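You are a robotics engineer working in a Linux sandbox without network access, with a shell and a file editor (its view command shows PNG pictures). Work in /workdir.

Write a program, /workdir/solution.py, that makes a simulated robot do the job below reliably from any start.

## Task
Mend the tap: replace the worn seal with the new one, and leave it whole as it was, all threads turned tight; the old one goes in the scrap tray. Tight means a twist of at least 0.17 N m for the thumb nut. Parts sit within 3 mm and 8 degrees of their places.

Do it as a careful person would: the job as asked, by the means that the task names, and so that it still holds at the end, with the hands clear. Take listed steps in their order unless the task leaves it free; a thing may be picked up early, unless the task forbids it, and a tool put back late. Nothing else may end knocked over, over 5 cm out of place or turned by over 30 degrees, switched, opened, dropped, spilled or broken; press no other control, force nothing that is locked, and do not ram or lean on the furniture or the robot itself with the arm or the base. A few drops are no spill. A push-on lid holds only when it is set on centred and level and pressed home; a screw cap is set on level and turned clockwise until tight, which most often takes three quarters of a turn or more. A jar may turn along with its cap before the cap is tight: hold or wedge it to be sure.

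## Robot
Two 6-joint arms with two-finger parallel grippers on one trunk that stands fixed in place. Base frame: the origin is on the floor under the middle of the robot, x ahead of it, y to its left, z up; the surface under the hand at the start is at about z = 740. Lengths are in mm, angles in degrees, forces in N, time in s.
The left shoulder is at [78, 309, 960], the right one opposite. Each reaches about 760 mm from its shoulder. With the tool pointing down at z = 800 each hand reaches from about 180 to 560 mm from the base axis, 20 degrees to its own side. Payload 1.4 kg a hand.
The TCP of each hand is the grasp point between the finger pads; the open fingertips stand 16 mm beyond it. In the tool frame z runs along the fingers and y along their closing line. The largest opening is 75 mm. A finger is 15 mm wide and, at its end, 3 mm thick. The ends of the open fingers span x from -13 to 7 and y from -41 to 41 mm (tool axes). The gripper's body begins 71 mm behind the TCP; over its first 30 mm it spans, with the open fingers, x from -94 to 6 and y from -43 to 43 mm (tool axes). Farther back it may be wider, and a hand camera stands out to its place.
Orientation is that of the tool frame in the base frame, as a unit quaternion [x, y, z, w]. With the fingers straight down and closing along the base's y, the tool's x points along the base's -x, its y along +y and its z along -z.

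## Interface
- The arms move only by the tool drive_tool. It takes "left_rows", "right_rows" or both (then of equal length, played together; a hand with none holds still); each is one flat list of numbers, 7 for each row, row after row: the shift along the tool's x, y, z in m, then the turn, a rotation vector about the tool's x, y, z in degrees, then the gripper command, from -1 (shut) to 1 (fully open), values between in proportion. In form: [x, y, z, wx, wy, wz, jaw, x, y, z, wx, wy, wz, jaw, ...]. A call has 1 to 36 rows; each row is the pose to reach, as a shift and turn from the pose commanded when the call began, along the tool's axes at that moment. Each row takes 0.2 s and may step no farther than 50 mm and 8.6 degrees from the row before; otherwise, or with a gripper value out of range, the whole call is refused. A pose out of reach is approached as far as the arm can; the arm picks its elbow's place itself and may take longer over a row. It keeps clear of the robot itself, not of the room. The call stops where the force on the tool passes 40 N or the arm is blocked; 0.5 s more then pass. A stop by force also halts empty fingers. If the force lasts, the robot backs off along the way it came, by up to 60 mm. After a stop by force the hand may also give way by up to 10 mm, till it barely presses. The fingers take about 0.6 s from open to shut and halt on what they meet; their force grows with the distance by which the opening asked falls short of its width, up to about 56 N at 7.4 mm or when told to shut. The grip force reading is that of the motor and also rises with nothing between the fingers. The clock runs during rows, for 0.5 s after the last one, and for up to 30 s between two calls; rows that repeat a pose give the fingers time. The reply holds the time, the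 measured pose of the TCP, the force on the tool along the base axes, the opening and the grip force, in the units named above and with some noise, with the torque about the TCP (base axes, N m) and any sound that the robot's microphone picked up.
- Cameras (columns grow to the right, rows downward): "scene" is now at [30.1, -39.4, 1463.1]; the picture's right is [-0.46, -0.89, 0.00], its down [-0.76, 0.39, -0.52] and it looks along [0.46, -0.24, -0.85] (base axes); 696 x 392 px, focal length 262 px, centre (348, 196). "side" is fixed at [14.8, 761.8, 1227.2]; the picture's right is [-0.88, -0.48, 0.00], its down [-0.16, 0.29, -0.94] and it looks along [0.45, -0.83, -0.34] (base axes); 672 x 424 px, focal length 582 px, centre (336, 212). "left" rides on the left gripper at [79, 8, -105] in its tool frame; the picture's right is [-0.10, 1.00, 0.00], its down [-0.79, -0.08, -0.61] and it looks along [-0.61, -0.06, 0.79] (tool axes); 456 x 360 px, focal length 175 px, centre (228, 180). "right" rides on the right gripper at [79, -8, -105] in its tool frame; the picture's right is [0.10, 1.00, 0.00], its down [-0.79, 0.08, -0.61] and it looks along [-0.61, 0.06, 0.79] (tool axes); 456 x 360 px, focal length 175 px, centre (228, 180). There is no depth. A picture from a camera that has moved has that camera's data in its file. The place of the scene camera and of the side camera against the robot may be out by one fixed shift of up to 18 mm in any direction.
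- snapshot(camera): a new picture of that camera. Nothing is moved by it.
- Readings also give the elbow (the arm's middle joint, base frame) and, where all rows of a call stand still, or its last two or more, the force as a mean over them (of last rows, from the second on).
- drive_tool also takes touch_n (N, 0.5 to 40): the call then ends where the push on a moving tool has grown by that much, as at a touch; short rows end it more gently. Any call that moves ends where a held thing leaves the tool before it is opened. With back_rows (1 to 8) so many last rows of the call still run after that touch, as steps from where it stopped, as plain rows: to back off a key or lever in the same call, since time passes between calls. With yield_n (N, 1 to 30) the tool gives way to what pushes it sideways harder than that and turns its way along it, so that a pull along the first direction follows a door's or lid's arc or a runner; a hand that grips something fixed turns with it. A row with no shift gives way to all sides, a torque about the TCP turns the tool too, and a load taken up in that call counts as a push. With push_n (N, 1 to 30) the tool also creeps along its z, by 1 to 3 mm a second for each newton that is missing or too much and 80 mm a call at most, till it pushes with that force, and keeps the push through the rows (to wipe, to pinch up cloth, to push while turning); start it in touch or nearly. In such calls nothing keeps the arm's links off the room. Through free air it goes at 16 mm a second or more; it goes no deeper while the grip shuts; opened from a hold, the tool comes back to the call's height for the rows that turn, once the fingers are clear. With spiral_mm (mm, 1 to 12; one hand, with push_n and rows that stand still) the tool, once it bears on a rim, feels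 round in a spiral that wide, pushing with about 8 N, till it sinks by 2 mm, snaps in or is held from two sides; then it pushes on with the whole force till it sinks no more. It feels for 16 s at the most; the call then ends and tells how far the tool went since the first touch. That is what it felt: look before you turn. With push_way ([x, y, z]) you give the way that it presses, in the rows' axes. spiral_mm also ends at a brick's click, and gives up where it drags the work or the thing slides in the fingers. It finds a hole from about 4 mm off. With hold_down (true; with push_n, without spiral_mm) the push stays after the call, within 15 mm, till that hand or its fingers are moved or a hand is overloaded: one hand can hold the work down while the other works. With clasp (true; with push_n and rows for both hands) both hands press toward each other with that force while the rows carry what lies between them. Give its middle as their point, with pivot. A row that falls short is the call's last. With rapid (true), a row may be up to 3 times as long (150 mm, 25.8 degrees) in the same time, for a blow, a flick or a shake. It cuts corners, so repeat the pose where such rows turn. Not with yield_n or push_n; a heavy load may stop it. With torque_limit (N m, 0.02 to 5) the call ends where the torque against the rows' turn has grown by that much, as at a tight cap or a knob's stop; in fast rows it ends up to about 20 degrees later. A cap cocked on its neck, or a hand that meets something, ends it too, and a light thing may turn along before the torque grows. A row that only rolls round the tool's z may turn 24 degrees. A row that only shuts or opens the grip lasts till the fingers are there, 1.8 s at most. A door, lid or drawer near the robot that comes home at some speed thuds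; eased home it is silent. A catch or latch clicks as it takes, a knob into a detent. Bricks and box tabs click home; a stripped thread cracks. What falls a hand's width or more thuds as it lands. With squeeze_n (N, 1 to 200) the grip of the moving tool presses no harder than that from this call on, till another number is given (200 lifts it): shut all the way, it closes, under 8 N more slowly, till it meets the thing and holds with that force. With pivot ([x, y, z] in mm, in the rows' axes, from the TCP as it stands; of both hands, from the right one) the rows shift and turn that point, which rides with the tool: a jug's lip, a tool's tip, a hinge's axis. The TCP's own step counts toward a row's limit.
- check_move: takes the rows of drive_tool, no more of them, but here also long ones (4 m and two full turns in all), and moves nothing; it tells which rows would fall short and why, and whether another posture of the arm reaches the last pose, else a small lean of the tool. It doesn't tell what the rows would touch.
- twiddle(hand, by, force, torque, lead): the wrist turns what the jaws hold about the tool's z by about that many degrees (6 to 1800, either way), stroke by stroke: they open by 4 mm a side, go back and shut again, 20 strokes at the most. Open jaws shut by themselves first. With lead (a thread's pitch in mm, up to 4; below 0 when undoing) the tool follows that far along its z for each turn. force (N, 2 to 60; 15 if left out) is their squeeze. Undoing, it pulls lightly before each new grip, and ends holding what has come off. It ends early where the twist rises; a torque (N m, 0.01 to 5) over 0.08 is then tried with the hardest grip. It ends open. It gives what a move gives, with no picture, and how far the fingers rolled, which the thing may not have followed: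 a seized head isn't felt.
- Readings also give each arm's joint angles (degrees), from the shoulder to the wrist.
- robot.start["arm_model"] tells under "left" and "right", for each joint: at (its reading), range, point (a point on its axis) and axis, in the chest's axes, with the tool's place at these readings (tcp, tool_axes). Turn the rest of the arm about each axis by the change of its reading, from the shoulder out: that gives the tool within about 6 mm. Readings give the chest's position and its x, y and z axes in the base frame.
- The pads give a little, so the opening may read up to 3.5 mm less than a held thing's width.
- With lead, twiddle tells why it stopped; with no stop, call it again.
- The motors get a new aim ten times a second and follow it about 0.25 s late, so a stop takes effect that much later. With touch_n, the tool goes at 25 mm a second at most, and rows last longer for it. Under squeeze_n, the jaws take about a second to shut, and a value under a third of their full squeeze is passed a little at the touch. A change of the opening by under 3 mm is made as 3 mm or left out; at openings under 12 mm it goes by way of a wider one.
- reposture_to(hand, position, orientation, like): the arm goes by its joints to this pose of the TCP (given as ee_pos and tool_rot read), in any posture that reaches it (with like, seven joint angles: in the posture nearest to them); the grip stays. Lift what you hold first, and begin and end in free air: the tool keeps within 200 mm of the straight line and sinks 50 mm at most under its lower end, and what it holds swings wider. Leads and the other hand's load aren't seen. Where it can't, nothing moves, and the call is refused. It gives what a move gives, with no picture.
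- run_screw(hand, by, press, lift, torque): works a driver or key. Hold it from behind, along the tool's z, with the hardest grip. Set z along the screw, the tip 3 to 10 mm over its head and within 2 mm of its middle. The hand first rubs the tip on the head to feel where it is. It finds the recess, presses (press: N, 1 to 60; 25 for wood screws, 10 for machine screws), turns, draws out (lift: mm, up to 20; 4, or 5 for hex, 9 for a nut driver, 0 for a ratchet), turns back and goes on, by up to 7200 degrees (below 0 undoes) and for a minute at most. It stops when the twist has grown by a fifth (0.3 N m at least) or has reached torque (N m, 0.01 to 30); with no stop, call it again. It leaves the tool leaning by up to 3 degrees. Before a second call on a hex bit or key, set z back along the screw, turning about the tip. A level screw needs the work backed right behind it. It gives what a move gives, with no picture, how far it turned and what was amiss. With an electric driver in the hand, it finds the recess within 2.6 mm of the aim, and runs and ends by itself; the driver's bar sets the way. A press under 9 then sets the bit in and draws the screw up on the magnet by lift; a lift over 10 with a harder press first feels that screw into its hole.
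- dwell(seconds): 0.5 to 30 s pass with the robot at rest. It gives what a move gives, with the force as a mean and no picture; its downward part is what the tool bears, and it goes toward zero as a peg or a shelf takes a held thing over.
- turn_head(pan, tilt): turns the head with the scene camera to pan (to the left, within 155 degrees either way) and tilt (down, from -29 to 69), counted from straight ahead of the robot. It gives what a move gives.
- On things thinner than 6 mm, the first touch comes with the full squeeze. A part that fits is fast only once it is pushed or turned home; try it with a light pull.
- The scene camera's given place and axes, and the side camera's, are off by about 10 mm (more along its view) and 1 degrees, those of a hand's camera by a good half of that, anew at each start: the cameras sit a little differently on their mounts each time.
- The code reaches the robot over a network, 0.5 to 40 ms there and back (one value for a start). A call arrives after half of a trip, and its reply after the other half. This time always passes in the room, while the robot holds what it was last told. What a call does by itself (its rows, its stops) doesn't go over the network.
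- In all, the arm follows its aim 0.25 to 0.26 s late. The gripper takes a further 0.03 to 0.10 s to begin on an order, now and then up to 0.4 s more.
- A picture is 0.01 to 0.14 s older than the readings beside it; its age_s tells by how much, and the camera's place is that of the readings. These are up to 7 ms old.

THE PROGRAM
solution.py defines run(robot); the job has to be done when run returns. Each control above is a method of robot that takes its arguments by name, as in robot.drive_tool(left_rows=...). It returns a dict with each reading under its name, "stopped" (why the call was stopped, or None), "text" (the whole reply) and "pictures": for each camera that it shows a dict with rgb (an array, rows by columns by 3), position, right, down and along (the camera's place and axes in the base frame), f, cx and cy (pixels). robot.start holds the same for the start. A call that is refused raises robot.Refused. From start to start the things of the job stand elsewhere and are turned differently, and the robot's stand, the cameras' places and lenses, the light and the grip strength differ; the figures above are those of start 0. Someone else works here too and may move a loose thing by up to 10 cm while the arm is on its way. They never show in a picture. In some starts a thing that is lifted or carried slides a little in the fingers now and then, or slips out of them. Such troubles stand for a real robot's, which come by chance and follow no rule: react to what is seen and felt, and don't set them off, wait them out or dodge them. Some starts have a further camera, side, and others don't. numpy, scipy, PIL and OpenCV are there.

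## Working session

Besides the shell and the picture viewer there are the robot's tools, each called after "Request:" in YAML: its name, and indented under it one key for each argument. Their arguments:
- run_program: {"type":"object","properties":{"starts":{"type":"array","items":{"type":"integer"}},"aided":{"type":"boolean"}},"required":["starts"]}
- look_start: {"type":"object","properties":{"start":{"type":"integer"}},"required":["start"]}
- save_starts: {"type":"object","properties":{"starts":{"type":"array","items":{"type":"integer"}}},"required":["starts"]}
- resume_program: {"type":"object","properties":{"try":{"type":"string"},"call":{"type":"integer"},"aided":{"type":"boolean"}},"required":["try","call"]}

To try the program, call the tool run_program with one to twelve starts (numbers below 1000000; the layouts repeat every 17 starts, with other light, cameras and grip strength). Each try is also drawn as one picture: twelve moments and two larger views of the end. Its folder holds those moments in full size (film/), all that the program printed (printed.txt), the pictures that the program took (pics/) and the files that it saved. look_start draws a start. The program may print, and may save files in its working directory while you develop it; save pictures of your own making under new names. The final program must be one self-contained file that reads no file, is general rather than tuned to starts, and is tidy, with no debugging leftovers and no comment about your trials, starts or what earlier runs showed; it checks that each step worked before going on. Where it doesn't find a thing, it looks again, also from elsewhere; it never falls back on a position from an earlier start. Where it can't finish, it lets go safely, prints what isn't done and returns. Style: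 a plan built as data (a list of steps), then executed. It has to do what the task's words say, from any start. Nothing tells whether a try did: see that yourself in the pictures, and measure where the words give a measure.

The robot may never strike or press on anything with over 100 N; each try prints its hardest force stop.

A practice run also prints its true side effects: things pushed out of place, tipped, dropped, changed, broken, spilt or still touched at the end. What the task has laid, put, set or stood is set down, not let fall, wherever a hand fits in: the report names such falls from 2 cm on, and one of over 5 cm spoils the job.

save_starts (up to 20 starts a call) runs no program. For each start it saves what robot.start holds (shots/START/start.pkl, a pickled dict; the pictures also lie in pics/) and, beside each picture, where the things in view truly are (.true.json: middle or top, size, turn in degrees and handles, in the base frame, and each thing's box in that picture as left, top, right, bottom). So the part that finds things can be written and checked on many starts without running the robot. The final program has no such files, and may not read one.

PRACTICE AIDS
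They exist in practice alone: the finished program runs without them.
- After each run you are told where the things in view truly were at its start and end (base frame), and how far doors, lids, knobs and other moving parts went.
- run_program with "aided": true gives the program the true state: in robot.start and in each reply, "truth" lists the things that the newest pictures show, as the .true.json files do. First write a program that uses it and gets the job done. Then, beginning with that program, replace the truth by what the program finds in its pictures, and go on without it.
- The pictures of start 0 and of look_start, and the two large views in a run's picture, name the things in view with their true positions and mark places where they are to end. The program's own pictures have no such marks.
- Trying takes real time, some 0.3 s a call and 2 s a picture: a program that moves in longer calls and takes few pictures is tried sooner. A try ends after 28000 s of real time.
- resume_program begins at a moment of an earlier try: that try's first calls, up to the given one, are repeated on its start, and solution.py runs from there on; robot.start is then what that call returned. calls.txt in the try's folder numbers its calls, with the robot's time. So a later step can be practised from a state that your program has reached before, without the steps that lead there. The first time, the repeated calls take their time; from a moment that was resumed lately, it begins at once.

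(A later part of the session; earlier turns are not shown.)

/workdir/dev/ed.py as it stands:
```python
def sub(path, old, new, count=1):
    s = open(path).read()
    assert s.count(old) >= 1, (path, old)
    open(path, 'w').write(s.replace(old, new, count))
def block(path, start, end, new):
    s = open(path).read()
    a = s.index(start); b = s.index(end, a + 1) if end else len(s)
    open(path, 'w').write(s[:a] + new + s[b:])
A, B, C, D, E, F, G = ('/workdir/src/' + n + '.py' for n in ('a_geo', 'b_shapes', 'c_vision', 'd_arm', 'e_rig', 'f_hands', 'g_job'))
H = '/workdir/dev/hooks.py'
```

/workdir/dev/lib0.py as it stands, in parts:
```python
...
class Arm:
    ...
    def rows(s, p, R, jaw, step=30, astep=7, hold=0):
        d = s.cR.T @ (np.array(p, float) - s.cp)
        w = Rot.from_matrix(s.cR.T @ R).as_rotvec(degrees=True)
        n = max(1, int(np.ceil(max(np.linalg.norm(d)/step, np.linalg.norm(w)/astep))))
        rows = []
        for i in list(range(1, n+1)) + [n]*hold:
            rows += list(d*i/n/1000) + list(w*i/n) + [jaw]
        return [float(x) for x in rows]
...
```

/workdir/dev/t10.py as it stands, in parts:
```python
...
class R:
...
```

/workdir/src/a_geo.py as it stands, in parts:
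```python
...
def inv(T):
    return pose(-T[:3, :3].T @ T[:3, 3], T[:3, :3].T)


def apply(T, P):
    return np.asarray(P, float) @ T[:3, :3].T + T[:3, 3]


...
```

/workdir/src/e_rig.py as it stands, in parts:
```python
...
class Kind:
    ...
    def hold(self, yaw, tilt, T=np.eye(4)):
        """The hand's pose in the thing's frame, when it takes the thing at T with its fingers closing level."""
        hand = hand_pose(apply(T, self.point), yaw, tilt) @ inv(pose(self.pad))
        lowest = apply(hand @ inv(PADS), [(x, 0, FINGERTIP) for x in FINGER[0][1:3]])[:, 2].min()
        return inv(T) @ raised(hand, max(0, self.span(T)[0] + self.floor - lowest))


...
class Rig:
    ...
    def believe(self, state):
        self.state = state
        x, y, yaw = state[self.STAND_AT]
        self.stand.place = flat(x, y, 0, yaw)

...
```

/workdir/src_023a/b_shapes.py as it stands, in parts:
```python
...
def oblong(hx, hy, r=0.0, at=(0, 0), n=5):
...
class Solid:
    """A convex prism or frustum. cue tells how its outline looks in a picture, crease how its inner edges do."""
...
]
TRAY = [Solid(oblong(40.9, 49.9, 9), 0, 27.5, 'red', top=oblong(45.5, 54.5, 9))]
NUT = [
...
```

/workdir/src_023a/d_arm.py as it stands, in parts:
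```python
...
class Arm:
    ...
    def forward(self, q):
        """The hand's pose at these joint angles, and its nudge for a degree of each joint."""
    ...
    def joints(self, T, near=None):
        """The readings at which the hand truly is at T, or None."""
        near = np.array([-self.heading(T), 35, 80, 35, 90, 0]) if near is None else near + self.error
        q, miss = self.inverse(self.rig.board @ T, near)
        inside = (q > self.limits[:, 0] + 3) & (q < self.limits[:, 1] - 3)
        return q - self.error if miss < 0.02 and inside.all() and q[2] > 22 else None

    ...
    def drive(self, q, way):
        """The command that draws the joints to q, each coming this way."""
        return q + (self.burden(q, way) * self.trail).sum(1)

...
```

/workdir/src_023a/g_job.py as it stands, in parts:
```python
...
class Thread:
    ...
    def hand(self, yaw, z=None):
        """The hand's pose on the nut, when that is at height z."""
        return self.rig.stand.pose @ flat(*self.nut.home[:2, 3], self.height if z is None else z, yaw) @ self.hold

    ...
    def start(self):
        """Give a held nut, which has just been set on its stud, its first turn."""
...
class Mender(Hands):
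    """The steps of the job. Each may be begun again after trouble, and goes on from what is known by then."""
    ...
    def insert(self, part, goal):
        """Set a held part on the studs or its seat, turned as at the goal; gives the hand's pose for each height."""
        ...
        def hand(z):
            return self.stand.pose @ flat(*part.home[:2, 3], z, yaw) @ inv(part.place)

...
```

View /workdir/pics/m.png

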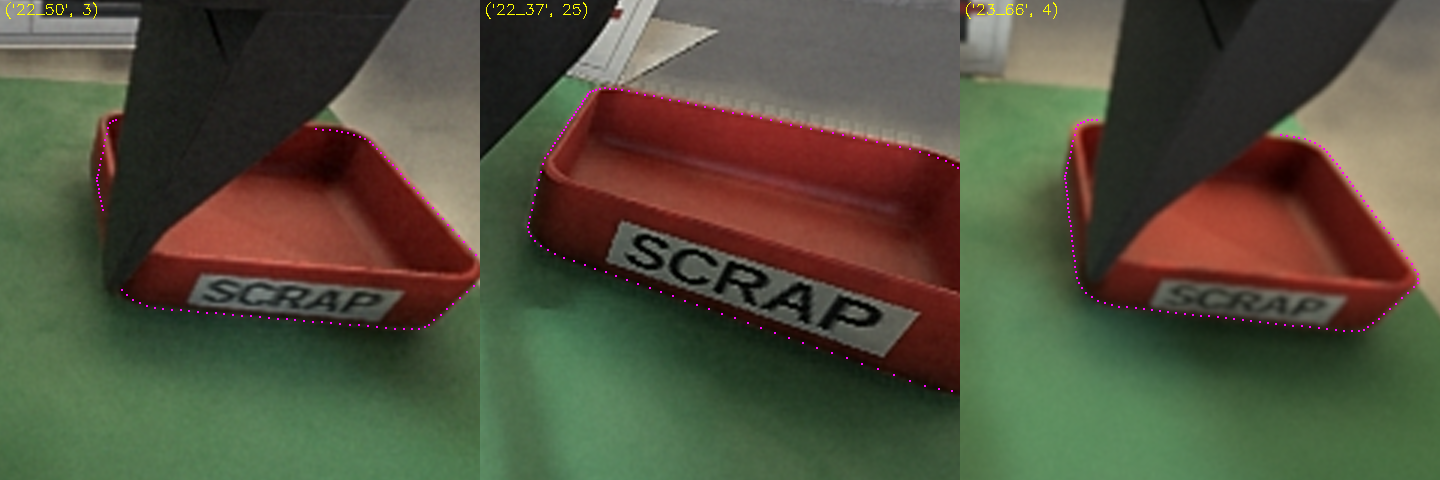

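```bash
cd /workdir && python3 - <<'EOF'
import sys; sys.path.insert(0, 'dev')
from ed import *
sub(B, "TRAY = [Solid(oblong(40.9, 49.9, 9), 0, 27.5, 'red', top=oblong(45.5, 54.5, 9))]", "TRAY = [Solid(oblong(45.3, 55.4, 12.5), 2.8, 28, 'red')]")
EOF
for s in 55 58 61; do echo == $s; grep -n -B12 "do not get round" runs/023_start$s/printed.txt | cut -c1-165 | head -30; done
```

```text
== 55
156-[144 298s]    stroke [-1.2 -0.4  0.7 -0.1  0.2 -0.2] 23.3 57.5 Tz -0.12 z 95.4 yaw 82
157-[145 301s]    back [ 2.1 -2.   0.7  0.2 -0.1 -0.1] 34.0 0.2 Tz 0.1 z 95.6 yaw -8
158-[148 304s]    settle False 3 from [ 2.1 -2.   0.7] to [-0.5 -0.1  2.3 -0.2  0.1 -0.4]
159-[149 304s] look#23 r jump [-0.2  0.6 -0.5] b0.98/51 s0.83/252 f0.79/156 r0.95/66 stand [-3.   0.1  3.1]
160-[149 304s]    right nut [ -0.6 -45.9  95.6] [ 0.  -0.   3.1] moved [-0.  -0.1  0. ] score 0.98 true-est [-0.4  1.9 -0.6] yaw 8 tilt 0
161-[151 307s]    settle True 2 from [-0.8  0.3  1.8] to [ 0.7  0.8  0.9 -0.  -0.2 -0.9]
162-[152 310s]    stroke [-1.3  0.9 -0.2 -0.2  0.2  0.4] 22.9 57.9 Tz -0.09 z 95.6 yaw 82
163-[153 313s]    back [-0.4  2.2  6.   0.2 -0.3 -0.1] 34.0 0.0 Tz 0.09 z 95.9 yaw -8
164-[156 316s]    settle False 3 from [-0.4  2.2  6. ] to [-0.4  0.5  1.3 -0.1 -0.2 -1.6]
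165-[157 316s] look#24 r jump [0.5 0.3 1.2] b1.00/48 s0.88/251 f0.83/155 r0.94/66 stand [-2.8  0.3  3. ]
166-[157 316s]    right nut [ -0.4 -45.7  95.9] [0. 0. 3.] moved [-0.  -0.1  0.1] score 0.92 true-est [-0.6  1.7 -0.9] yaw 100 tilt 0
167-[163 323s]    settle False 6 from [-0.1  0.6  2.4] to [ 0.3  0.7  7.7  0.5 -1.  -1.4]
168:unscrew the right nut: the fingers do not get round the right nut
169-[164 325s]    move r [ -0. -45. 170.] miss [ 0.1  0.3  0.4  0.2 -0.1 -0.3] F [-8.1 -8.7 -3.2] load 0.0
170:[164 325s] RECOVERED the fingers do not get round the right nut
== 58
216-[186 412s]    move r [ -88. -180.   87.] miss [ 1.8  0.7  1.5  0.2 -0.6  0.1] F [-0.3 -0.3 -3.1] load 0.0
217-[187 415s]    move r [ -0.   1. 170.] miss [ 0.9  0.5 -1.2 -0.2 -0.   0.1] F [-9.3 -7.2 -3.7] load 0.0
218-[188 415s] look#29 r jump [-1.7  1.   2.8] b1.00/103 s0.90/230 f0.83/200 stand [-0.3  0.8  0.3]
219-[188 415s]    flange [-0.4 -0.1 84.7] [ 0.  -0.  -0.1] moved [-0.1 -0.9  0.7] score 0.83 true-est [ 0.4  0.1 -0.7] yaw 0 tilt 0
220-[189 417s]    move r [ -0.  -0. 157.] miss [-0.7 -0.1 -0.2  0.1  0.1 -0.2] F [5.7 6.1 1.4] load 0.0
221-[190 417s] look#30 r jump [-0.5  0.5  0.3] b1.00/102 s0.92/225 f0.89/200 stand [-0.3  0.7  0.3]
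222-[190 417s]    flange [-0.5 -0.4 85.2] [-0.  -0.  -0.2] moved [-0.1 -0.3  0.5] score 0.86 true-est [ 0.5  0.4 -1.2] yaw 0 tilt 0
223-[191 419s]    move r [ -0.  -0. 127.] miss [-0.3 -0.4  0.9  0.1  0.   0. ] F [-0.2  1.2  3.3] load 0.0
224-[192 419s] look#31 r jump [0.4 0.1 1.1] b1.00/90 s0.92/223 f0.91/196 stand [-0.3  0.7  0.4]
225-[192 419s]    flange [-0.5 -0.4 85.1] [-0.  -0.1 -0.2] moved [ 0.   0.1 -0.1] score 0.92 true-est [ 0.5  0.4 -1.1] yaw 0 tilt 0
226-[195 423s]    settle True 3 from [-0.5 -0.8  2.2] to [ 0.8  0.2  0.1 -0.   0.3 -0.2]
227-[198 426s]    settle False 3 from [1.3 0.6 3.9] to [ 1.6  0.9  4.3  0.3 -0.1 -0.3]
228:take off the flange: the fingers do not get round the flange
229-[199 428s]    move r [  1.   0. 170.] miss [-0.8 -0.7 -0.4 -0.1  0.2 -0. ] F [-0.7  0.5 -4.4] load 0.0
230:[199 428s] RECOVERED the fingers do not get round the flange
== 61
269-[250 493s]    move l [ 58. 163. 126.] miss [ 0.7 -0.1  1.5 -0.1 -0.4  0. ] F [-2.7  1.3 -4. ] load 0.0
270-[251 498s]    move l [ -5.   0. 112.] miss [-3.1 -0.3 -0.8  0.2  0.4 -0.2] F [ 5.8 -3.1 -1. ] load 0.0
271-[252 498s] look#40 l jump [ 1.1  2.6 -1.1] b1.00/74 s0.90/315 stand [0.  0.4 0.2]
272-[252 498s]    body [-0.3  0.6 50.2] [-0.   0.   0.6] moved [-0.3  0.2  0.2] score 0.87 true-est [-0.4 -0.5 -0.2] yaw 1 tilt 0
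273-[253 499s]    move l [-6.  1. 99.] miss [ 2.8 -0.8  1.7 -0.3 -0.8  0.2] F [-4.5  2.6 -3.2] load 0.0
274-[254 499s] look#41 l jump [-0.6  0.4  0.6] b0.99/68 s0.90/313 stand [-0.   0.5  0.2]
275-[254 499s]    body [-0.3  0.8 50.5] [-0.1  0.   0.6] moved [0.  0.2 0.3] score 0.9 true-est [-0.4 -0.8 -0.5] yaw 1 tilt 0
276-[255 501s]    move l [-6.  1. 72.] miss [ 2.9 -1.7  4.5 -0.3 -0.8  0.1] F [-2.4  0.1  2.8] load 0.0
277-[256 501s] look#42 l jump [-0.8  0.8  0.6] b0.97/66 s0.89/307 stand [-0.1  0.5  0.2]
278-[256 501s]    body [-0.3  0.9 50.3] [-0.  -0.   0.8] moved [ 0.1 -0.1 -0.2] score 0.88 true-est [-0.4 -0.8 -0.3] yaw 1 tilt 0
279-[262 508s]    settle False 6 from [ 1.1 -0.4  5.4] to [ 0.8  0.1  0.9  0.2  0.2 -0. ]
280-[265 512s]    settle False 3 from [ 1.8 -0.4  4.8] to [-4.3  1.8 -3.7  0.4  1.  -0.6]
281:take off the body: the fingers do not get round the body
```

```bash
cd /workdir/dev && cat t10.py | cut -c1-240; cat > t29.py <<'EOF'
from t15 import *
S = pickle.load(open('/workdir/shots/0/start.pkl', 'rb')); m = Mender(R(S)); a = m.left
T = a.forward(a.zero)[0]
print('pivots in hand frame\n', apply(inv(T), a.pivots), '\naxes', a.axes @ T[:3, :3], a.zero, a.limits)
for x, y in (472, -50), (472, 100), (422, 0), (522, 50), (522, 100), (422, 100):
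    m.believe(np.r_[np.zeros(12), x, y, 752, 0, 0, 0, 0])
    for th in m.threads.values():
        out = []
        for tilt in range(18, 47, 4):
            th.hold = th.nut.kind.hold(0, tilt)
            qs = [[th.arm.joints(th.hand(yaw, z)) for yaw in np.linspace(th.low, th.high, 3)] for z in (95, 125)]
            out.append(f'{tilt}:' + '/'.join('--' if any(q is None for q in Q) else f'{min(q[2] for q in Q):.0f}' for Q in qs))
        print(x, y, th.nut.name, *out)
EOF
python3 t29.py
```

```text
from load import *
import time, json
class R:
    def __init__(s, start): s.start = start
for k in map(int, sys.argv[1:]):
    st = pickle.load(open(f'/workdir/shots/{k}/start.pkl', 'rb')); m = Mender(R(st)); tr = {}
    for f in glob.glob(f'/workdir/shots/{k}/pics/*.true.json'):
        j = json.load(open(f)); j = j['things'] if isinstance(j, dict) and 'things' in j else j
        for t in j: tr[t['name']] = t
    c = np.array(tr['green parts board']['centre']); print(k, c[:2])
    m.state[12:16] = c[0], c[1], 752, 0; m.tray.place = flat(0, -265)
    m.parts['new seal'].put(flat(*(np.array(tr['new seal']['centre']) - c)[:2]), None)
    t0 = time.time(); out = []
    def take(part, arm, hold):
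        out.append(f"{part.name} {arm.side[0]} y{yaw_of(part.pose @ hold) - arm.heading(part.pose):.0f} t{180 - lean_of(hold):.0f}"); part.holder, part.place = arm, inv(hold); return True
    def put(part, goal, holder=None):
        arm = part.holder; out[-1] += f" -> {goal[:2, 3].round().astype(int)}/{yaw_of(goal):.0f} y{wrapped(yaw_of(goal @ inv(part.place)) - arm.heading(goal)):.0f} {time.time() - t0:.0f}s"; part.put(goal, holder)
    m.take, m.set_down = take, put
    for n in ('left nut', 'right nut'):
        p = m.parts[n]; th = m.threads[p]; th.lean(); take(p, th.arm, flat(0, 0, 0, th.high) @ th.hold); m.put_aside(p)
    for n in ('flange', 'body'): m.take_off(m.parts[n])
    p = m.parts['worn seal']; put(p, m.bring(p, lambda: dict.fromkeys(m.arms, [raised(m.tray.pose, 4)]), tilts=range(10, 31, 5), ignore=m.tray), m.tray)
    for n in ('new seal', 'body', 'flange'):
        p = m.parts[n]; homes = [p.home @ flat(0, 0, 0, yaw) for yaw in range(0, 360, p.kind.turns or 360)]
        put(p, m.bring(p, lambda: dict.fromkeys(m.arms, [m.stand.pose @ h for h in homes])), m.stand)
    for n in ('left nut', 'right nut'):
        p = m.parts[n]; th = m.threads[p]
        put(p, m.bring(p, lambda: {th.arm: [m.stand.pose @ p.home]}, tilts=[th.lean(18)], yaws=[th.high], ignore=m.parts['flange']), m.stand)
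    print('   ' + '\n   '.join(out))
pivots in hand frame
 [[ 223.32 -129.83   69.26]
 [ 206.04 -121.12   28.04]
 [ 186.82 -109.47 -234.96]
 [ -39.69    0.54 -249.24]
 [ -75.54   17.29 -175.29]
 [ -40.      0.06 -140.03]] 
axes [[-0.02  0.    1.  ]
 [ 0.44  0.9   0.01]
 [ 0.44  0.9   0.01]
 [ 0.44  0.9   0.01]
 [-0.9   0.44 -0.  ]
 [-0.    0.   -1.  ]] [-26.15   5.82  95.64  79.48  90.45 -25.88] [[-148.  173.]
 [ -88.  118.]
 [   2.  175.]
 [ -88.   88.]
 [   2.  178.]
 [-118.  118.]]
472 -50 left nut 18:51/44 22:59/52 26:65/60 30:71/66 34:76/72 38:81/77 42:85/82 46:90/86
472 -50 right nut 18:75/70 22:79/74 26:82/78 30:86/81 34:89/85 38:92/88 42:95/91 46:98/94
472 100 left nut 18:81/76 22:84/79 26:87/82 30:89/85 34:92/88 38:94/90 42:96/93 46:98/95
472 100 right nut 18:--/-- 22:33/-- 26:45/35 30:53/46 34:60/54 38:65/61 42:71/66 46:76/72
422 0 left nut 18:83/79 22:88/83 26:92/87 30:96/92 34:99/95 38:103/99 42:106/103 46:110/106
422 0 right nut 18:84/79 22:88/83 26:92/88 30:96/92 34:99/95 38:103/99 42:106/103 46:110/106
522 50 left nut 18:51/43 22:57/50 26:62/56 30:66/61 34:70/65 38:74/69 42:77/73 46:80/76
522 50 right nut 18:--/-- 22:--/-- 26:35/-- 30:46/37 34:54/47 38:60/55 42:66/62 46:71/67
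522 100 left nut 18:60/53 22:64/58 26:67/62 30:70/65 34:73/68 38:76/71 42:78/74 46:81/77
522 100 right nut 18:--/-- 22:--/-- 26:--/-- 30:--/-- 34:35/-- 38:46/38 42:54/49 46:61/57
422 100 left nut 18:97/93 22:100/96 26:102/98 30:105/101 34:107/103 38:109/105 42:111/107 46:113/110
422 100 right nut 18:53/45 22:59/53 26:65/59 30:69/64 34:74/69 38:78/74 42:82/78 46:86/82
```

```bash
cd /workdir/dev && cat > t30.py <<'EOF'
from t15 import *
allr = []
for f in sorted(glob.glob('/workdir/runs/023_start*/raw.pkl')):
    k = int(f.split('start')[1].split('/')[0]); raw = pickle.load(open(f, 'rb')); m = Mender(R(pickle.load(open(f"/workdir/shots/{k % 17}/start.pkl", 'rb'))))
    prev = {}; rows = []
    for r in raw:
        a = getattr(m, r['side']); p = prev.get(r['side']); prev[r['side']] = r
        if p is None or len(r['cmds']) != 3 or np.ptp(r['cmds'], axis=0).max() > 0: continue
        a.trail, a.load = r['trail'], r['load']; c = r['cmds'][-1]
        pred = c - (a.drive(r['q'], r['way']) - r['q'])
        rows.append((r['side'][0], r['q'][2], r['way'], pred - p['q'], r['q'] - p['q'], p['way']))
    allr += rows
    for side in 'lr':
        R_ = [x for x in rows if x[0] == side]
        if not R_: continue
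        W, want, got = (np.array([x[i] for x in R_]) for i in (2, 3, 4))
        print(k, side, len(R_), 'q3', int(np.median([x[1] for x in R_])), 'used', (W != 0).sum(0), 'bias', np.array([np.mean(((got - want) * W)[W[:, j] != 0, j]) if W[:, j].any() else 0 for j in range(6)]).round(2), 'sd', np.array([np.std(((got - want) * W)[W[:, j] != 0, j]) if W[:, j].any() else 0 for j in range(6)]).round(2), 'idle', np.array([np.sqrt(np.mean(got[W[:, j] == 0, j] ** 2)) for j in range(6)]).round(2))
W, want, got, PW = (np.array([x[i] for x in allr]) for i in (2, 3, 4, 5)); q3 = np.array([x[1] for x in allr])
for j in (0, 1, 2, 3):
    for lo, hi in (0, .2), (.2, .35), (.35, .5), (.5, .8), (.8, 1.5), (1.5, 9):
        for d in (1, -1):
            s = (W[:, j] == d) & (abs(want[:, j]) >= lo) & (abs(want[:, j]) < hi) & (q3 > 58)
            if s.sum() > 3: print('J', j + 1, 'dir', d, lo, hi, s.sum(), 'want', abs(want[s, j]).mean().round(2), 'got pct', np.percentile(got[s, j] * d, (5, 25, 50, 75, 95)).round(2))
EOF
python3 t30.py
```

```text
51 l 9 q3 55 used [1 1 3 6 7 5] bias [-0.06  0.01 -0.18 -0.11 -0.16 -0.05] sd [0.   0.   0.54 0.25 0.07 0.18] idle [0.   0.07 0.1  0.06 0.01 0.02]
51 r 30 q3 104 used [ 2  7  5 19  7 15] bias [-0.12 -0.   -0.15 -0.12 -0.07 -0.11] sd [0.01 0.11 0.27 0.26 0.2  0.15] idle [0.01 0.09 0.03 0.07 0.   0.  ]
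52 l 60 q3 86 used [ 3 26  4 26 18 35] bias [ 0.08 -0.11 -0.12 -0.08 -0.07 -0.09] sd [0.1  0.2  0.09 0.29 0.09 0.17] idle [0.02 0.04 0.06 0.04 0.02 0.01]
52 r 60 q3 51 used [ 3 15 27 22 31 43] bias [-0.17 -0.16  0.07  0.02 -0.1  -0.06] sd [0.17 0.36 0.46 0.43 0.18 0.16] idle [0.03 0.08 0.21 0.18 0.02 0.01]
53 l 106 q3 55 used [ 4 45 22 30 32 64] bias [-0.01 -0.05  0.04 -0.09 -0.09 -0.07] sd [0.14 0.35 0.58 0.4  0.19 0.15] idle [0.02 0.06 0.3  0.13 0.02 0.02]
53 r 47 q3 79 used [ 1 15  4 18 29 35] bias [ 0.04 -0.03 -0.25 -0.04 -0.12 -0.1 ] sd [0.   0.24 0.21 0.31 0.23 0.14] idle [0.03 0.06 0.11 0.12 0.03 0.01]
54 l 15 q3 69 used [ 2  2  6  6 10  3] bias [-0.13 -0.2  -0.39 -0.35 -0.07 -0.1 ] sd [0.04 0.04 0.12 0.11 0.2  0.05] idle [0.03 0.07 0.13 0.06 0.01 0.  ]
54 r 29 q3 100 used [ 3 14  4 13  7 14] bias [-0.2  -0.08  0.27 -0.1  -0.15 -0.01] sd [0.05 0.32 0.42 0.2  0.19 0.18] idle [0.01 0.02 0.03 0.05 0.02 0.03]
55 l 7 q3 81 used [3 0 0 5 2 7] bias [ 0.04  0.    0.    0.05 -0.05 -0.01] sd [0.21 0.   0.   0.27 0.05 0.26] idle [0.   0.   0.11 0.02 0.02  nan]
55 r 53 q3 46 used [ 5 28 22 12 24 47] bias [ 0.08 -0.02 -0.03 -0.   -0.11 -0.09] sd [0.17 0.31 0.63 0.44 0.18 0.18] idle [0.   0.08 0.44 0.28 0.03 0.  ]
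58 l 12 q3 89 used [2 9 0 2 6 8] bias [-0.04 -0.09  0.   -0.21 -0.   -0.09] sd [0.16 0.2  0.   0.14 0.18 0.19] idle [0.03 0.08 0.09 0.08 0.04 0.  ]
58 r 33 q3 91 used [ 2 19  1 18  7 17] bias [-0.11 -0.04 -0.46 -0.12 -0.08 -0.07] sd [0.04 0.23 0.   0.23 0.15 0.13] idle [0.03 0.01 0.04 0.1  0.03 0.01]
59 l 37 q3 61 used [ 2 14 14 18 12 25] bias [ 0.04 -0.06 -0.15 -0.07 -0.08 -0.06] sd [0.22 0.26 0.4  0.29 0.16 0.19] idle [0.01 0.08 0.13 0.15 0.03 0.02]
59 r 21 q3 83 used [ 2  7  5 13  6 10] bias [-0.07 -0.12 -0.12 -0.12 -0.11 -0.08] sd [0.07 0.15 0.27 0.31 0.21 0.15] idle [0.01 0.03 0.02 0.05 0.01 0.  ]
60 l 9 q3 73 used [1 4 1 6 3 6] bias [-0.35 -0.11 -0.18 -0.11 -0.21 -0.21] sd [0.   0.14 0.   0.3  0.02 0.08] idle [0.   0.07 0.31 0.15 0.06 0.  ]
60 r 27 q3 43 used [ 1  1 15 10 11 15] bias [-0.17 -0.22  0.07 -0.17 -0.13 -0.06] sd [0.   0.   0.43 0.39 0.22 0.19] idle [0.02 0.02 0.35 0.11 0.   0.  ]
61 l 29 q3 64 used [ 3 11 12  6 12 16] bias [ 0.02 -0.18 -0.22 -0.44 -0.13 -0.1 ] sd [0.16 0.24 0.41 0.25 0.19 0.15] idle [0.01 0.04 0.13 0.1  0.04 0.  ]
61 r 22 q3 56 used [ 0  4 10  7 13 12] bias [ 0.   -0.    0.14  0.04 -0.1  -0.08] sd [0.   0.33 0.42 0.62 0.12 0.15] idle [0.   0.1  0.31 0.09 0.   0.01]
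62 l 12 q3 90 used [1 5 0 5 2 6] bias [ 0.04 -0.13  0.   -0.06 -0.24 -0.02] sd [0.   0.41 0.   0.18 0.07 0.13] idle [0.04 0.03 0.04 0.07 0.04 0.  ]
62 r 31 q3 112 used [ 2 15  4 17  2  8] bias [-0.07 -0.03 -0.05 -0.08 -0.05 -0.02] sd [0.12 0.19 0.44 0.32 0.04 0.11] idle [0.01 0.05 0.02 0.03 0.02 0.01]
66 l 16 q3 75 used [0 8 5 7 5 7] bias [ 0.   -0.22 -0.25 -0.23 -0.01 -0.02] sd [0.   0.18 0.17 0.15 0.18 0.22] idle [0.02 0.03 0.06 0.06 0.01 0.01]
66 r 31 q3 61 used [ 2 19  3 14  4 11] bias [-0.09 -0.15 -0.26 -0.1  -0.09 -0.17] sd [0.06 0.2  0.12 0.29 0.16 0.14] idle [0.   0.02 0.12 0.09 0.01 0.01]
67 l 11 q3 101 used [ 1  8  0  3  5 10] bias [-0.1  -0.08  0.    0.   -0.11 -0.05] sd [0.   0.07 0.   0.27 0.08 0.2 ] idle [0.08 0.   0.11 0.08 0.03 0.02]
67 r 27 q3 106 used [ 4 10  1 19  8 10] bias [-0.14 -0.1   0.11 -0.1  -0.14 -0.11] sd [0.14 0.11 0.   0.19 0.21 0.09] idle [0.01 0.02 0.05 0.11 0.03 0.02]
J 1 dir 1 0.2 0.35 4 want 0.31 got pct [0.17 0.23 0.32 0.39 0.4 ]
J 1 dir 1 0.35 0.5 6 want 0.4 got pct [0.16 0.2  0.29 0.43 0.51]
J 1 dir 1 0.5 0.8 11 want 0.64 got pct [0.39 0.44 0.47 0.57 0.75]
J 1 dir -1 0.5 0.8 8 want 0.63 got pct [0.42 0.46 0.58 0.65 0.81]
J 2 dir 1 0 0.2 6 want 0.11 got pct [-0.06 -0.05  0.02  0.08  0.45]
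J 2 dir -1 0 0.2 8 want 0.12 got pct [-0.07 -0.03 -0.    0.07  0.38]
J 2 dir 1 0.2 0.35 32 want 0.28 got pct [0.   0.02 0.11 0.23 0.36]
J 2 dir -1 0.2 0.35 26 want 0.27 got pct [0.   0.01 0.1  0.26 0.42]
J 2 dir 1 0.35 0.5 32 want 0.42 got pct [0.08 0.18 0.33 0.53 0.72]
J 2 dir -1 0.35 0.5 17 want 0.42 got pct [-0.02  0.03  0.16  0.36  0.66]
J 2 dir 1 0.5 0.8 50 want 0.61 got pct [0.13 0.42 0.53 0.66 0.84]
J 2 dir -1 0.5 0.8 10 want 0.61 got pct [0.01 0.29 0.65 0.79 0.89]
J 2 dir 1 0.8 1.5 12 want 0.98 got pct [0.63 0.71 0.99 1.1  1.61]
J 3 dir 1 0.35 0.5 12 want 0.41 got pct [0.   0.   0.12 0.38 0.64]
J 3 dir 1 0.5 0.8 16 want 0.64 got pct [0.01 0.04 0.59 0.81 1.26]
J 3 dir 1 0.8 1.5 14 want 1.01 got pct [0.35 0.59 0.86 0.96 1.3 ]
J 3 dir 1 1.5 9 5 want 2.21 got pct [1.59 1.85 1.94 2.3  2.32]
J 4 dir 1 0.2 0.35 15 want 0.27 got pct [-0.    0.    0.06  0.14  0.39]
J 4 dir -1 0.2 0.35 35 want 0.29 got pct [0.   0.05 0.22 0.45 0.58]
J 4 dir 1 0.35 0.5 15 want 0.4 got pct [0.04 0.08 0.29 0.5  0.68]
J 4 dir -1 0.35 0.5 38 want 0.41 got pct [-0.    0.02  0.18  0.42  0.66]
J 4 dir 1 0.5 0.8 22 want 0.64 got pct [0.22 0.38 0.72 0.87 1.  ]
J 4 dir -1 0.5 0.8 57 want 0.62 got pct [0.02 0.32 0.42 0.67 0.92]
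J 4 dir 1 0.8 1.5 8 want 0.89 got pct [0.4  0.72 0.97 1.14 1.19]
J 4 dir -1 0.8 1.5 23 want 1.06 got pct [0.32 0.82 0.98 1.2  1.55]
J 4 dir -1 1.5 9 6 want 2.04 got pct [1.04 1.52 1.97 2.3  2.46]
numpy/_core/fromnumeric.py:3860: RuntimeWarning: Mean of empty slice.
  return _methods._mean(a, axis=axis, dtype=dtype,
numpy/_core/_methods.py:144: RuntimeWarning: invalid value encountered in scalar divide
  ret = ret.dtype.type(ret / rcount)
```

```bash
cd /workdir && grep -n "STOPPED" runs/02[0-3]_start*/printed.txt | cut -c1-170; for r in 023_start59 023_start60 023_start52; do echo == $r; grep -m1 -B7 -A3 "STOPPED.*\(left\|slip\|held\)" runs/$r/printed.txt | cut -c1-170; done
```

```text
runs/020_start24/printed.txt:460:   STOPPED 389 stopped in row 2 (left hand): the held thing left the tool; the commanded pose is now the measured one
runs/020_start26/printed.txt:109:   STOPPED 101 stopped in row 5 (right hand): the held thing left the tool; the commanded pose is now the measured one
runs/020_start33/printed.txt:146:   STOPPED 127 stopped in row 9 (right hand): the held thing left the tool; the commanded pose is now the measured one
runs/022_start34/printed.txt:342:   STOPPED 301 stopped in row 3 (right hand): the arm was blocked (hand on something outside); the commanded pose is now the measured one
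runs/022_start34/printed.txt:440:   STOPPED 350 stopped in row 4 (right hand): the arm was blocked; the commanded pose is now the measured one
runs/022_start34/printed.txt:546:   STOPPED 404 stopped in row 4 (right hand): the arm was blocked (hand on something outside); the commanded pose is now the measured one
runs/022_start34/printed.txt:642:   STOPPED 453 stopped in row 4 (right hand): the arm was blocked (hand on something outside); the commanded pose is now the measured one
runs/022_start34/printed.txt:737:   STOPPED 500 stopped in row 3 (right hand): the arm was blocked (hand on something outside); the commanded pose is now the measured one
runs/022_start36/printed.txt:365:   STOPPED 331 stopped in row 7 (left hand): the arm was blocked; the commanded pose is now the measured one
runs/022_start36/printed.txt:478:   STOPPED 389 stopped in row 3 (right hand): the arm was blocked (hand on something outside); the commanded pose is now the measured one
runs/022_start36/printed.txt:574:   STOPPED 437 stopped in row 3 (right hand): the arm was blocked; the commanded pose is now the measured one
runs/022_start36/printed.txt:672:   STOPPED 486 stopped in row 3 (right hand): the arm was blocked (hand on something outside); the commanded pose is now the measured one
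runs/022_start36/printed.txt:766:   STOPPED 533 stopped in row 3 (right hand): the arm was blocked; the commanded pose is now the measured one
runs/022_start37/printed.txt:333:   STOPPED 289 stopped in row 4 (left hand): the arm was blocked; the commanded pose is now the measured one
runs/022_start37/printed.txt:434:   STOPPED 339 stopped in row 4 (left hand): the arm was blocked; the commanded pose is now the measured one
runs/022_start42/printed.txt:384:   STOPPED 337 stopped in row 3 (left hand): the arm was blocked; the commanded pose is now the measured one
runs/022_start42/printed.txt:489:   STOPPED 390 stopped in row 3 (left hand): the arm was blocked; the commanded pose is now the measured one
runs/022_start42/printed.txt:584:   STOPPED 437 stopped in row 4 (left hand): the arm was blocked; the commanded pose is now the measured one
runs/022_start42/printed.txt:676:   STOPPED 483 stopped in row 4 (left hand): the arm was blocked; the commanded pose is now the measured one
runs/022_start42/printed.txt:768:   STOPPED 530 stopped in row 6 (left hand): the force on the tool passed its limit at 40 N (the readings are from after the stop); the c
runs/022_start44/printed.txt:191:   STOPPED 177 stopped in row 7 (right hand): the held thing left the tool; the commanded pose is now the measured one
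runs/023_start52/printed.txt:379:   STOPPED 322 stopped in row 3 (left hand): the arm was blocked; the commanded pose is now the measured one
runs/023_start52/printed.txt:743:   STOPPED 653 stopped in row 9 (right hand): the held thing left the tool; the commanded pose is now the measured one
runs/023_start55/printed.txt:245:   STOPPED 242 stopped in row 8 (right hand): the force on the tool passed its limit at 48 N (the readings are from after the stop); the 
runs/023_start59/printed.txt:110:   STOPPED 105 stopped in row 9 (left hand): the held thing left the tool; the commanded pose is now the measured one
runs/023_start60/printed.txt:217:   STOPPED 210 stopped in row 7 (right hand): the held thing left the tool; the commanded pose is now the measured one
== 023_start59
[100 213s]    back [ 0.   0.2  0.1 -0.  -0.1  0.1] 34.4 0.0 Tz 0.05 z 99.2 yaw -82
[101 216s]    stroke [ 2.5 -0.  -0.1 -0.6 -0.5  0.2] 23.2 57.8 Tz -0.08 z 99.2 yaw 8
[102 218s]    move l [  3.  47. 126.] miss [-0.   0.7 -1.1 -0.1  0.1  0.1] F [-0.5 -0.7 -4.6] load 0.4
[103 218s] look#15 l jump [-2.2 -0.1 -1.8] b1.00/48 s0.96/202 f0.91/175 r0.97/60 stand [0.3 1.1 0.1]
[103 218s]    left nut [ -2.3  47.8 110.3] [0.1 0.2 0.6] moved [-0.   0.1 -0. ] score 0.13 true-est [ 1.3 -0.8  0.7] yaw 89 tilt 0
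[103 218s]    left nut [ -1.1  47.8 112.2] [-0.2  1.8  0.6] moved [1.2 0.  1.9] score 0.92 true-est [-0.1 -0.8 -1.2] yaw 89 tilt 0
[104 219s]    move l [  0.  48. 129.] miss [-0.2  0.5 -2.1  0.1  0.2  0. ] F [ 1.  -0.2 -4.4] load 0.4
   STOPPED 105 stopped in row 9 (left hand): the held thing left the tool; the commanded pose is now the measured one
   TEXT 105 heard: thud
unscrew the left nut: the left hand was stopped: stopped in row 9 (left hand): the held thing left the tool; the commanded pose is now the measured one
[106 224s]    move l [-37. 148. 170.] miss [ 0.   0.2  1.  -0.1 -0.4  0. ] F [ 1.7 -0.3 -2.4] load 0.0
== 023_start60
[205 424s]    back [-2.5 -1.5 -2.1 -0.2  0.3  0. ] 34.4 0.0 Tz 0.1 z 99.2 yaw -8
[206 425s]    settle True 1 from [-2.5 -1.5 -2.1] to [-1.1 -1.2 -0.6 -0.5 -0.   0.4]
[207 428s]    stroke [-0.6 -2.5 -3.4 -0.5  0.3 -0.2] 23.4 52.9 Tz -0.1 z 99.2 yaw 82
[208 429s]    move r [ -0. -49. 123.] miss [ 5.6  2.6  6.7  0.6 -1.1  0. ] F [ 3.3  2.7 -2. ] load 0.4
[209 429s] look#28 r jump [-0.1  1.9  3.4] b1.00/95 s0.90/231 f0.87/136 stand [ 0.1 -0.   0.1]
[209 429s]    right nut [  6.  -41.4 123.4] [ 0.8 -1.3 -0.3] moved [ 0.1 -0.   0. ] score 0.45 true-est [-0.9 -1.5 -3.4] yaw 4 tilt 1
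[209 429s]    right nut [  5.5 -42.7 120.7] [ 1.3 -1.3 -0.3] moved [-0.4 -1.3 -2.7] score 0.98 true-est [-0.3 -0.1 -0.7] yaw 4 tilt 1
   STOPPED 210 stopped in row 7 (right hand): the held thing left the tool; the commanded pose is now the measured one
unscrew the right nut: the right hand was stopped: stopped in row 7 (right hand): the held thing left the tool; the commanded pose is now the measured one
[211 435s]    move r [ -36. -115.  170.] miss [ 0.4  0.2  4.2  0.2 -0.4  0. ] F [ 2.1  0.7 -2.9] load 0.0
[213 438s]    move r [ -35. -114.   78.] miss [ 0.8 -1.1  0.5 -0.1 -0.1  0.1] F [-9.6 -7.3 -0.5] load 0.0
== 023_start52
[319 579s]    new seal [-0.7  0.7 46.8] [  0.6   1.  -55.3] moved [ 0.2 -0.2 -0.1] score 0.69 true-est [ 0.7  0.4 -0.8] yaw 166 tilt 0
[319 579s]    new seal [-0.  -0.4 45.9] [  0.3   0.5 -55.3] moved [ 0.9 -1.3 -1. ] score 0.74 true-est [0.  1.5 0.1] yaw 166 tilt 0
[320 582s]    move l [-1.  0. 60.] miss [-1.6  0.8  0.4  0.3  0.4  0.2] F [ 0.5  0.5 30.5] load -24
[321 582s] look#66 l jump [ 1.5 -0.3  2.5] b0.45/80 s0.90/360 b1.00/82 s0.90/361 stand [-0.8  0.4  0.5]
[321 582s]    new seal [-0.9  0.9 46.9] [  0.2   0.3 -55.3] moved [-0.  0.  0.] score 0.69 true-est [ 0.9  0.1 -0.9] yaw 166 tilt 0
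[321 582s]    new seal [-0.8  0.7 46.8] [  0.6   1.  -55.3] moved [ 0.2 -0.2 -0.1] score 0.69 true-est [ 0.7  0.4 -0.8] yaw 166 tilt 0
[321 582s]    new seal [-0.2 -0.1 46.1] [  0.4   0.7 -55.3] moved [ 0.7 -1.1 -0.8] score 0.74 true-est [ 0.2  1.2 -0.1] yaw 166 tilt 0
   STOPPED 322 stopped in row 3 (left hand): the arm was blocked; the commanded pose is now the measured one
mount the new seal: the new seal jams
[323 588s]    move l [  3.  -1. 134.] miss [ -4.9   2.2 -12.7   0.9   2.   -0. ] F [-0.9  1.1 -3.5] load 0
[324 589s]    move l [  3.  -1. 134.] miss [ 0.3 -0.2 -5.2  0.2  0.6 -0. ] F [ 0.   0.7 -2.4] load 2
```

```bash
cd /workdir && for r in 020_start24 020_start26 020_start33 022_start44; do echo == $r; grep -m1 -B6 -A2 "STOPPED.*held" runs/$r/printed.txt | cut -c1-150; done; echo == 52; grep -m1 -B14 -A16 "STOPPED.*held" runs/023_start52/printed.txt | cut -c1-150; echo == 43; grep -n -B8 -A3 "^screw" runs/022_start43/printed.txt | head -24 | cut -c1-150
```

```text
== 020_start24
[380 656s]    settle True 0 from [ 0.5  0.2 -1.4] to [ 0.5  0.2 -1.4  0.2  0.1  0. ]
[381 658s]    move l [ 1. -4. 72.] miss [-0.2  0.4 -1.  -0.1 -0.1 -0. ] F [ 0.5 -1.2  2.8] load 0.0
[382 658s] look#97 l jump [-0.1 -0.3 -0.1] [(1.0, 77), (0.88, 365)] stand [ 0.  -1.2 -0. ]
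[382 658s]    new seal [ 2.  -4.4 53.3] [  0.    0.  -42.7] moved [ 0.1 -0.2  0.1] score 0.43 true-est [-2.   4.4 -7.3] yaw 9 tilt 0
[385 661s]    settle True 3 from [-1.2  1.  -1.1] to [ 0.7 -0.5 -0.6 -0.1 -0.1 -0. ]
[388 665s]    settle False 3 from [ 1.6 -1.3  3.3] to [-1.2  1.1 -1.  -0.1 -0.1 -0. ]
   STOPPED 389 stopped in row 2 (left hand): the held thing left the tool; the commanded pose is now the measured one
   TEXT 389 stopped in row 2 (left hand): the held thing left the tool; the commanded pose is now the measured one
mount new seal: the left hand was stopped: stopped in row 2 (left hand): the held thing left the tool; the commanded pose is now the measured one
== 020_start26
[94 214s] look#20 r jump [-2.4  7.6 -1. ] [(0.95, 38), (0.9, 176)] stand [-0.9 -0.2  0. ]
[94 214s]    right nut [ -0.9 -46.1  93.5] [-0. -0.  0.] moved [-0.   0.  -0.1] score 0.9 true-est [ 0.9  0.1 -0.5] yaw 0 tilt 0
[97 218s]    settle True 3 from [-1.8  5.  -0.7] to [-0.5  0.9 -0.9  0.1 -0.3  1.2]
[98 221s]    stroke [-0.7 -3.4 -2.4 -1.4  0.  -0.7] 23.2 53.1 Tz -0.13 z 93.5
[99 226s]    stroke [ 0.9  0.7  7.  -0.2 -0.5 -0.2] 22.9 53.1 Tz -0.09 z 93.8
[100 227s]    move r [  0. -45. 128.] miss [  0.5  -0.1 -10.9  -0.6  -0.3   0.3] F [-10.   -3.9 -13.8] load 0.4
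   STOPPED 101 stopped in row 5 (right hand): the held thing left the tool; the commanded pose is now the measured one
   TEXT 101 stopped in row 5 (right hand): the held thing left the tool; the commanded pose is now the measured one
unscrew right nut: the right hand was stopped: stopped in row 5 (right hand): the held thing left the tool; the commanded pose is now the measured one
== 020_start33
[122 325s]    stroke [-0.1  2.  -0.3  0.1 -0.3  0.4] 23.5 53.9 Tz -0.1 z 98.8
[123 330s]    stroke [-0.4  2.4 -0.5  0.5  0.   0.2] 23.8 54.1 Tz -0.1 z 99.1
[124 331s]    move r [ -1. -44. 125.] miss [ 1.9  1.3 -1.9  0.3 -0.2  0.2] F [-1.   0.2 -3.9] load 0.4
[125 331s] look#24 r jump [ 0.8  0.4 -0.8] [(1.0, 86), (0.93, 247)] stand [-0.8 -0.   0.1]
[125 331s]    right nut [  1.2 -44.5 110. ] [ 0.6 -0.1  0.5] moved [-0.9 -0.4 -0.4] score 0.92 true-est [ 0.9  0.6 -1. ] yaw 81 tilt 1
[126 333s]    move r [  2. -42. 133.] miss [ 1.6  1.8 -1.   0.5 -0.4  0.1] F [-3.  -0.9 -4.4] load 0.4
   STOPPED 127 stopped in row 9 (right hand): the held thing left the tool; the commanded pose is now the measured one
   TEXT 127 heard: thud
   TEXT 127 stopped in row 9 (right hand): the held thing left the tool; the commanded pose is now the measured one
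== 022_start44
[173 392s]    back [-0.1  0.3  0.2  0.  -0.1 -0.1] 34.2 0.1 Tz 0.08 z 99.2 yaw -15
[174 395s]    stroke [ 0.4 -1.3 -0.1 -0.3 -0.3  0.1] 23.4 52.2 Tz -0.09 z 99.2 yaw 75
[175 397s]    move r [ -0. -48. 126.] miss [ 1.4  0.2  2.9  0.2 -0.2  0. ] F [-4.5 -0.7 -3.2] load 0.4
[176 397s] look#24 r jump [-0.6  0.2 -0.5] [(1.0, 94), (0.95, 248)] stand [-1.3 -0.3  0.9]
[176 397s]    right nut [  0.1 -45.8 115.9] [0.1 0.1 0.5] moved [-0.   0.1  0.2] score 0.73 true-est [0.9 0.8 0.1] yaw 87 tilt 0
[176 397s]    right nut [  0.4 -45.2 116.2] [ 0.6 -0.   0.5] moved [0.3 0.7 0.5] score 0.82 true-est [ 0.6  0.3 -0.2] yaw 87 tilt 0
   STOPPED 177 stopped in row 7 (right hand): the held thing left the tool; the commanded pose is now the measured one
   TEXT 177 stopped in row 7 (right hand): the held thing left the tool; the commanded pose is now the measured one
unscrew right nut: the right hand was stopped: stopped in row 7 (right hand): the held thing left the tool; the commanded pose is now the measured one
== 52
[640 1152s]    stroke [ 1.1 -0.5  0.3  0.3 -0.  -0.5] 23.5 26.4 Tz 0.08 z 94.6 yaw -8
[641 1156s]    back [ 0.1 -0.3  1.1 -0.  -0.3 -0.2] 33.5 0.1 Tz -0.05 z 94.3 yaw 82
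[642 1159s]    stroke [ 0.4 -0.1  0.6  0.2  0.2 -0.1] 23.5 20.9 Tz 0.1 z 94.3 yaw -8
[643 1163s]    back [ 1.1 -0.4  0.1 -0.2 -0.1  0.2] 33.5 0.1 Tz -0.08 z 94.1 yaw 82
[644 1163s] look#127 r jump [0.7 0.2 0. ] b1.00/83 s0.96/216 f0.86/132 l1.00/8 r0.98/60 stand [-0.4 -1.2  0.6]
[644 1163s]    right nut [  0.1 -47.2  94.1] [-0.  -0.   0.6] moved [-0.   0.   0.1] score 0.98 true-est [-0.1  1.2 -1.1] yaw 184 tilt 0
[645 1164s]    settle True 1 from [ 1.8 -0.3  0.1] to [-0.5 -0.7 -1.  -0.1  0.3  0.7]
[646 1167s]    stroke [-0.3 -0.5 -0.5  0.7  0.1 -0.3] 23.5 25.8 Tz 0.11 z 94.1 yaw -8
[647 1171s]    back [-2.1 -1.3 -0.4 -0.   0.2  0.1] 33.5 0.2 Tz -0.1 z 93.9 yaw 82
[648 1172s]    settle True 1 from [-2.1 -1.3 -0.4] to [-0.2  0.6  1.3  0.4  0.  -0.5]
[649 1176s]    stroke [ 1.7 -0.6  1.3 -0.1 -0.4  0.2] 23.5 25.4 Tz 0.27 z 93.9 yaw -8
[650 1179s]    back [ 0.6  0.8 -0.9 -0.2 -0.1 -0.1] 33.5 0.1 Tz -0.08 z 93.6 yaw 82
[651 1183s]    stroke [-4.6 -0.1 -0.3 -0.5  1.   2. ] 23.8 24.2 Tz 0.42 z 93.6 yaw -8
[652 1186s]    back [ 0.1 -0.7  1.4 -0.   0.2  0.1] 33.8 0.1 Tz -0.14 z 93.4 yaw 82
   STOPPED 653 stopped in row 9 (right hand): the held thing left the tool; the commanded pose is now the measured one
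screw the right nut: the right hand was stopped: stopped in row 9 (right hand): the held thing left the tool; the commanded pose is now the measured o
[654 1192s]    move r [ 19. -60. 170.] miss [ 2.4  1.9  6.7  0.1 -0.5  0.6] F [-3.2 -3.8 -0.9] load 0.0
[655 1193s] RECOVERED the right hand was stopped: stopped in row 9 (right hand): the held thing left the tool; the commanded pose is now the measured 
[656 1196s]    move r [  0. -47. 135.] miss [-4.5  1.6  0.5 -0.2  0.3  0.5] F [ 2.4  0.5 -1.7] load 0.0
[657 1196s] look#128 r jump [-3.9  6.7 -1.2] b0.94/51 s0.86/240 f0.94/153 l0.98/59 r0.80/60 stand [-0.3 -1.2  0.7]
[657 1196s]    right nut [  0.2 -47.3  93.5] [ 0.  -0.   0.7] moved [-0.  -0.1  0.1] score 0.82 true-est [-0.2  1.3 -0.5] yaw -17 tilt 0
[659 1198s]    settle True 2 from [-8.5  8.3  5.2] to [ 0.1 -1.  -0.2 -0.1  0.  -0.1]
[660 1200s]    move r [  0. -47. 107.] miss [ 2.1  2.1  5.5  0.6 -0.3 -0. ] F [2.1 1.2 0.8] load 0.0
[661 1200s] look#129 r jump [1.5 0.4 1.2] b1.00/46 s0.85/214 f0.91/151 l0.95/61 r0.90/60 stand [-0.2 -1.1  0.7]
[661 1200s]    right nut [  0.3 -47.2  93.5] [ 0.  -0.   0.7] moved [-0.  -0.1 -0. ] score 0.92 true-est [-0.3  1.2 -0.5] yaw -17 tilt 0
[666 1206s]    settle True 5 from [3.5 2.5 6.8] to [-0.2 -0.2  0.2  0.3  0.3 -0.9]
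[667 1209s]    back [-0.7 -0.2  0.2 -0.3  0.2  0.2] 34.0 0.0 Tz -0.08 z 93.5 yaw 82
[668 1209s] look#130 r jump [1.1 1.4 1.8] b1.00/84 s0.96/239 f0.85/134 l1.00/9 r0.97/60 stand [-0.3 -1.1  0.7]
[668 1209s]    right nut [  0.2 -47.1  93.5] [-0.  -0.   0.7] moved [-0.1 -0.  -0. ] score 0.95 true-est [-0.2  1.1 -0.5] yaw -17 tilt 0
[670 1211s]    settle True 2 from [0.5 1.2 2. ] to [ 0.3  1.1 -0.1 -0.1 -0.1  0.3]
[671 1215s]    stroke [ 1.3 -1.2 -0.9 -0.5  0.2  0.9] 23.5 26.1 Tz 0.4 z 93.5 yaw -8
== 43
887-[798 1324s]    right nut [ -0.8 -45.8 110.8] [ 1.8 -0.6 -1.6] moved [-0.  0. -0.] score 0.79 true-est [ 0.9  0.1 -1.7] yaw 82 tilt 2
888-[798 1324s]    right nut [ -0.7 -45.7 110.7] [ 2.3 -0.8 -1.6] moved [-0.   0.2 -0. ] score 0.79 true-est [ 0.8 -0.  -1.7] yaw 82 tilt 2
889-[798 1324s]    right nut [ -0.6 -45.  110.6] [ 2.8 -0.9 -1.6] moved [ 0.2  0.8 -0.1] score 0.79 true-est [ 0.7 -0.6 -1.6] yaw 82 tilt 2
890-[803 1330s]    settle True 5 from [ 0.9 -1.8  2.9] to [ 0.2 -0.3 -0.5  2.1 -0.2 -1.4]
891-[804 1331s]    DIP 9.4 [-0.3 -0.5 -3.5 -0.2  0.2 -0.1] F [-4.4 -3.4  1.4]
892-[805 1331s] look#159 r jump [ 0.  -0.1  0.6] [(1.0, 86), (0.95, 265)] stand [-0.6  1.   0.1]
893-[805 1331s]    right nut [ -1.8 -44.9 104.5] [ 2.2 -0.4 -1.4] moved [-0.  0.  0.] score 0.88 true-est [ 0.9  0.2 -1.5] yaw 83 tilt 2
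894-[806 1333s]    move r [ -1. -45. 122.] miss [ 0.1  0.1 -1.9 -0.2  0.3 -0. ] F [ 5.7  4.3 -2. ] load 0.4
895:screw right nut: the right nut does not go on
896-[807 1334s]    move r [ -1. -45. 130.] miss [-3.1 -2.  -4.  -0.4  0.7  0. ] F [-1.4 -0.6 -5.1] load 0.4
897-[808 1336s]    move r [ -1. -45. 134.] miss [-2.6 -1.7 -2.8 -0.3  0.6 -0. ] F [-0.6 -1.2 -4.8] load 0.4
898-[809 1336s] look#160 r jump [-0.6 -0.3 -1.1] [(0.98, 101), (0.94, 270)] stand [-0.5  1.1  0.1]
--
1054-[935 1466s]    right nut [  3.7 -41.5 107. ] [ 1.1 -1.3  3.6] moved [ 0.  -0.4 -3.3] score 0.63 true-est [1.5 0.7 2. ] yaw 89 tilt 2
1055-[938 1470s]    settle True 3 from [5.4 1.5 2.5] to [-0.3 -0.2 -1.3  0.8  0.8  3.2]
1056-[939 1470s] look#197 r jump [ 0.1  0.  -0.5] [(1.0, 90), (0.83, 286)] stand [-0.6  2.3  0. ]
1057-[939 1470s]    right nut [ -1.9 -42.9 106.1] [1.  0.4 3.1] moved [ 0. -0. -0.] score 0.89 true-est [ 0.8  0.  -2.1] yaw 88 tilt 1
1058-[940 1472s]    DIP 8.1 [ 0.1  0.1 -0.5 -0.   0.1 -0.1] F [-4.5 -3.7  3.2]
1059-[941 1472s] look#198 r jump [-0.1  0.1  0.4] [(0.96, 89), (0.87, 286)] stand [-0.5  2.3  0. ]
1060-[941 1472s]    right nut [ -1.9 -42.7 106. ] [1.1 0.4 3.1] moved [-0. -0.  0.] score 0.86 true-est [ 0.8 -0.2 -2. ] yaw 88 tilt 1
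1061-[942 1474s]    move r [ -1. -41. 125.] miss [-0.3 -0.2 -3.9 -0.3  0.5 -0. ] F [ 3.   0.8 -2.4] load 0.4
1062:screw right nut: the right nut does not go on
1063-[943 1475s]    move r [ -1. -41. 131.] miss [-1.9 -1.1 -3.3 -0.4  0.6 -0. ] F [-2.2 -1.4 -4.1] load 0.4
1064-[944 1476s]    move r [ -1. -41. 135.] miss [-1.1 -0.6 -1.9 -0.4  0.6  0. ] F [ 4.4  2.9 -2.4] load 0.4
```

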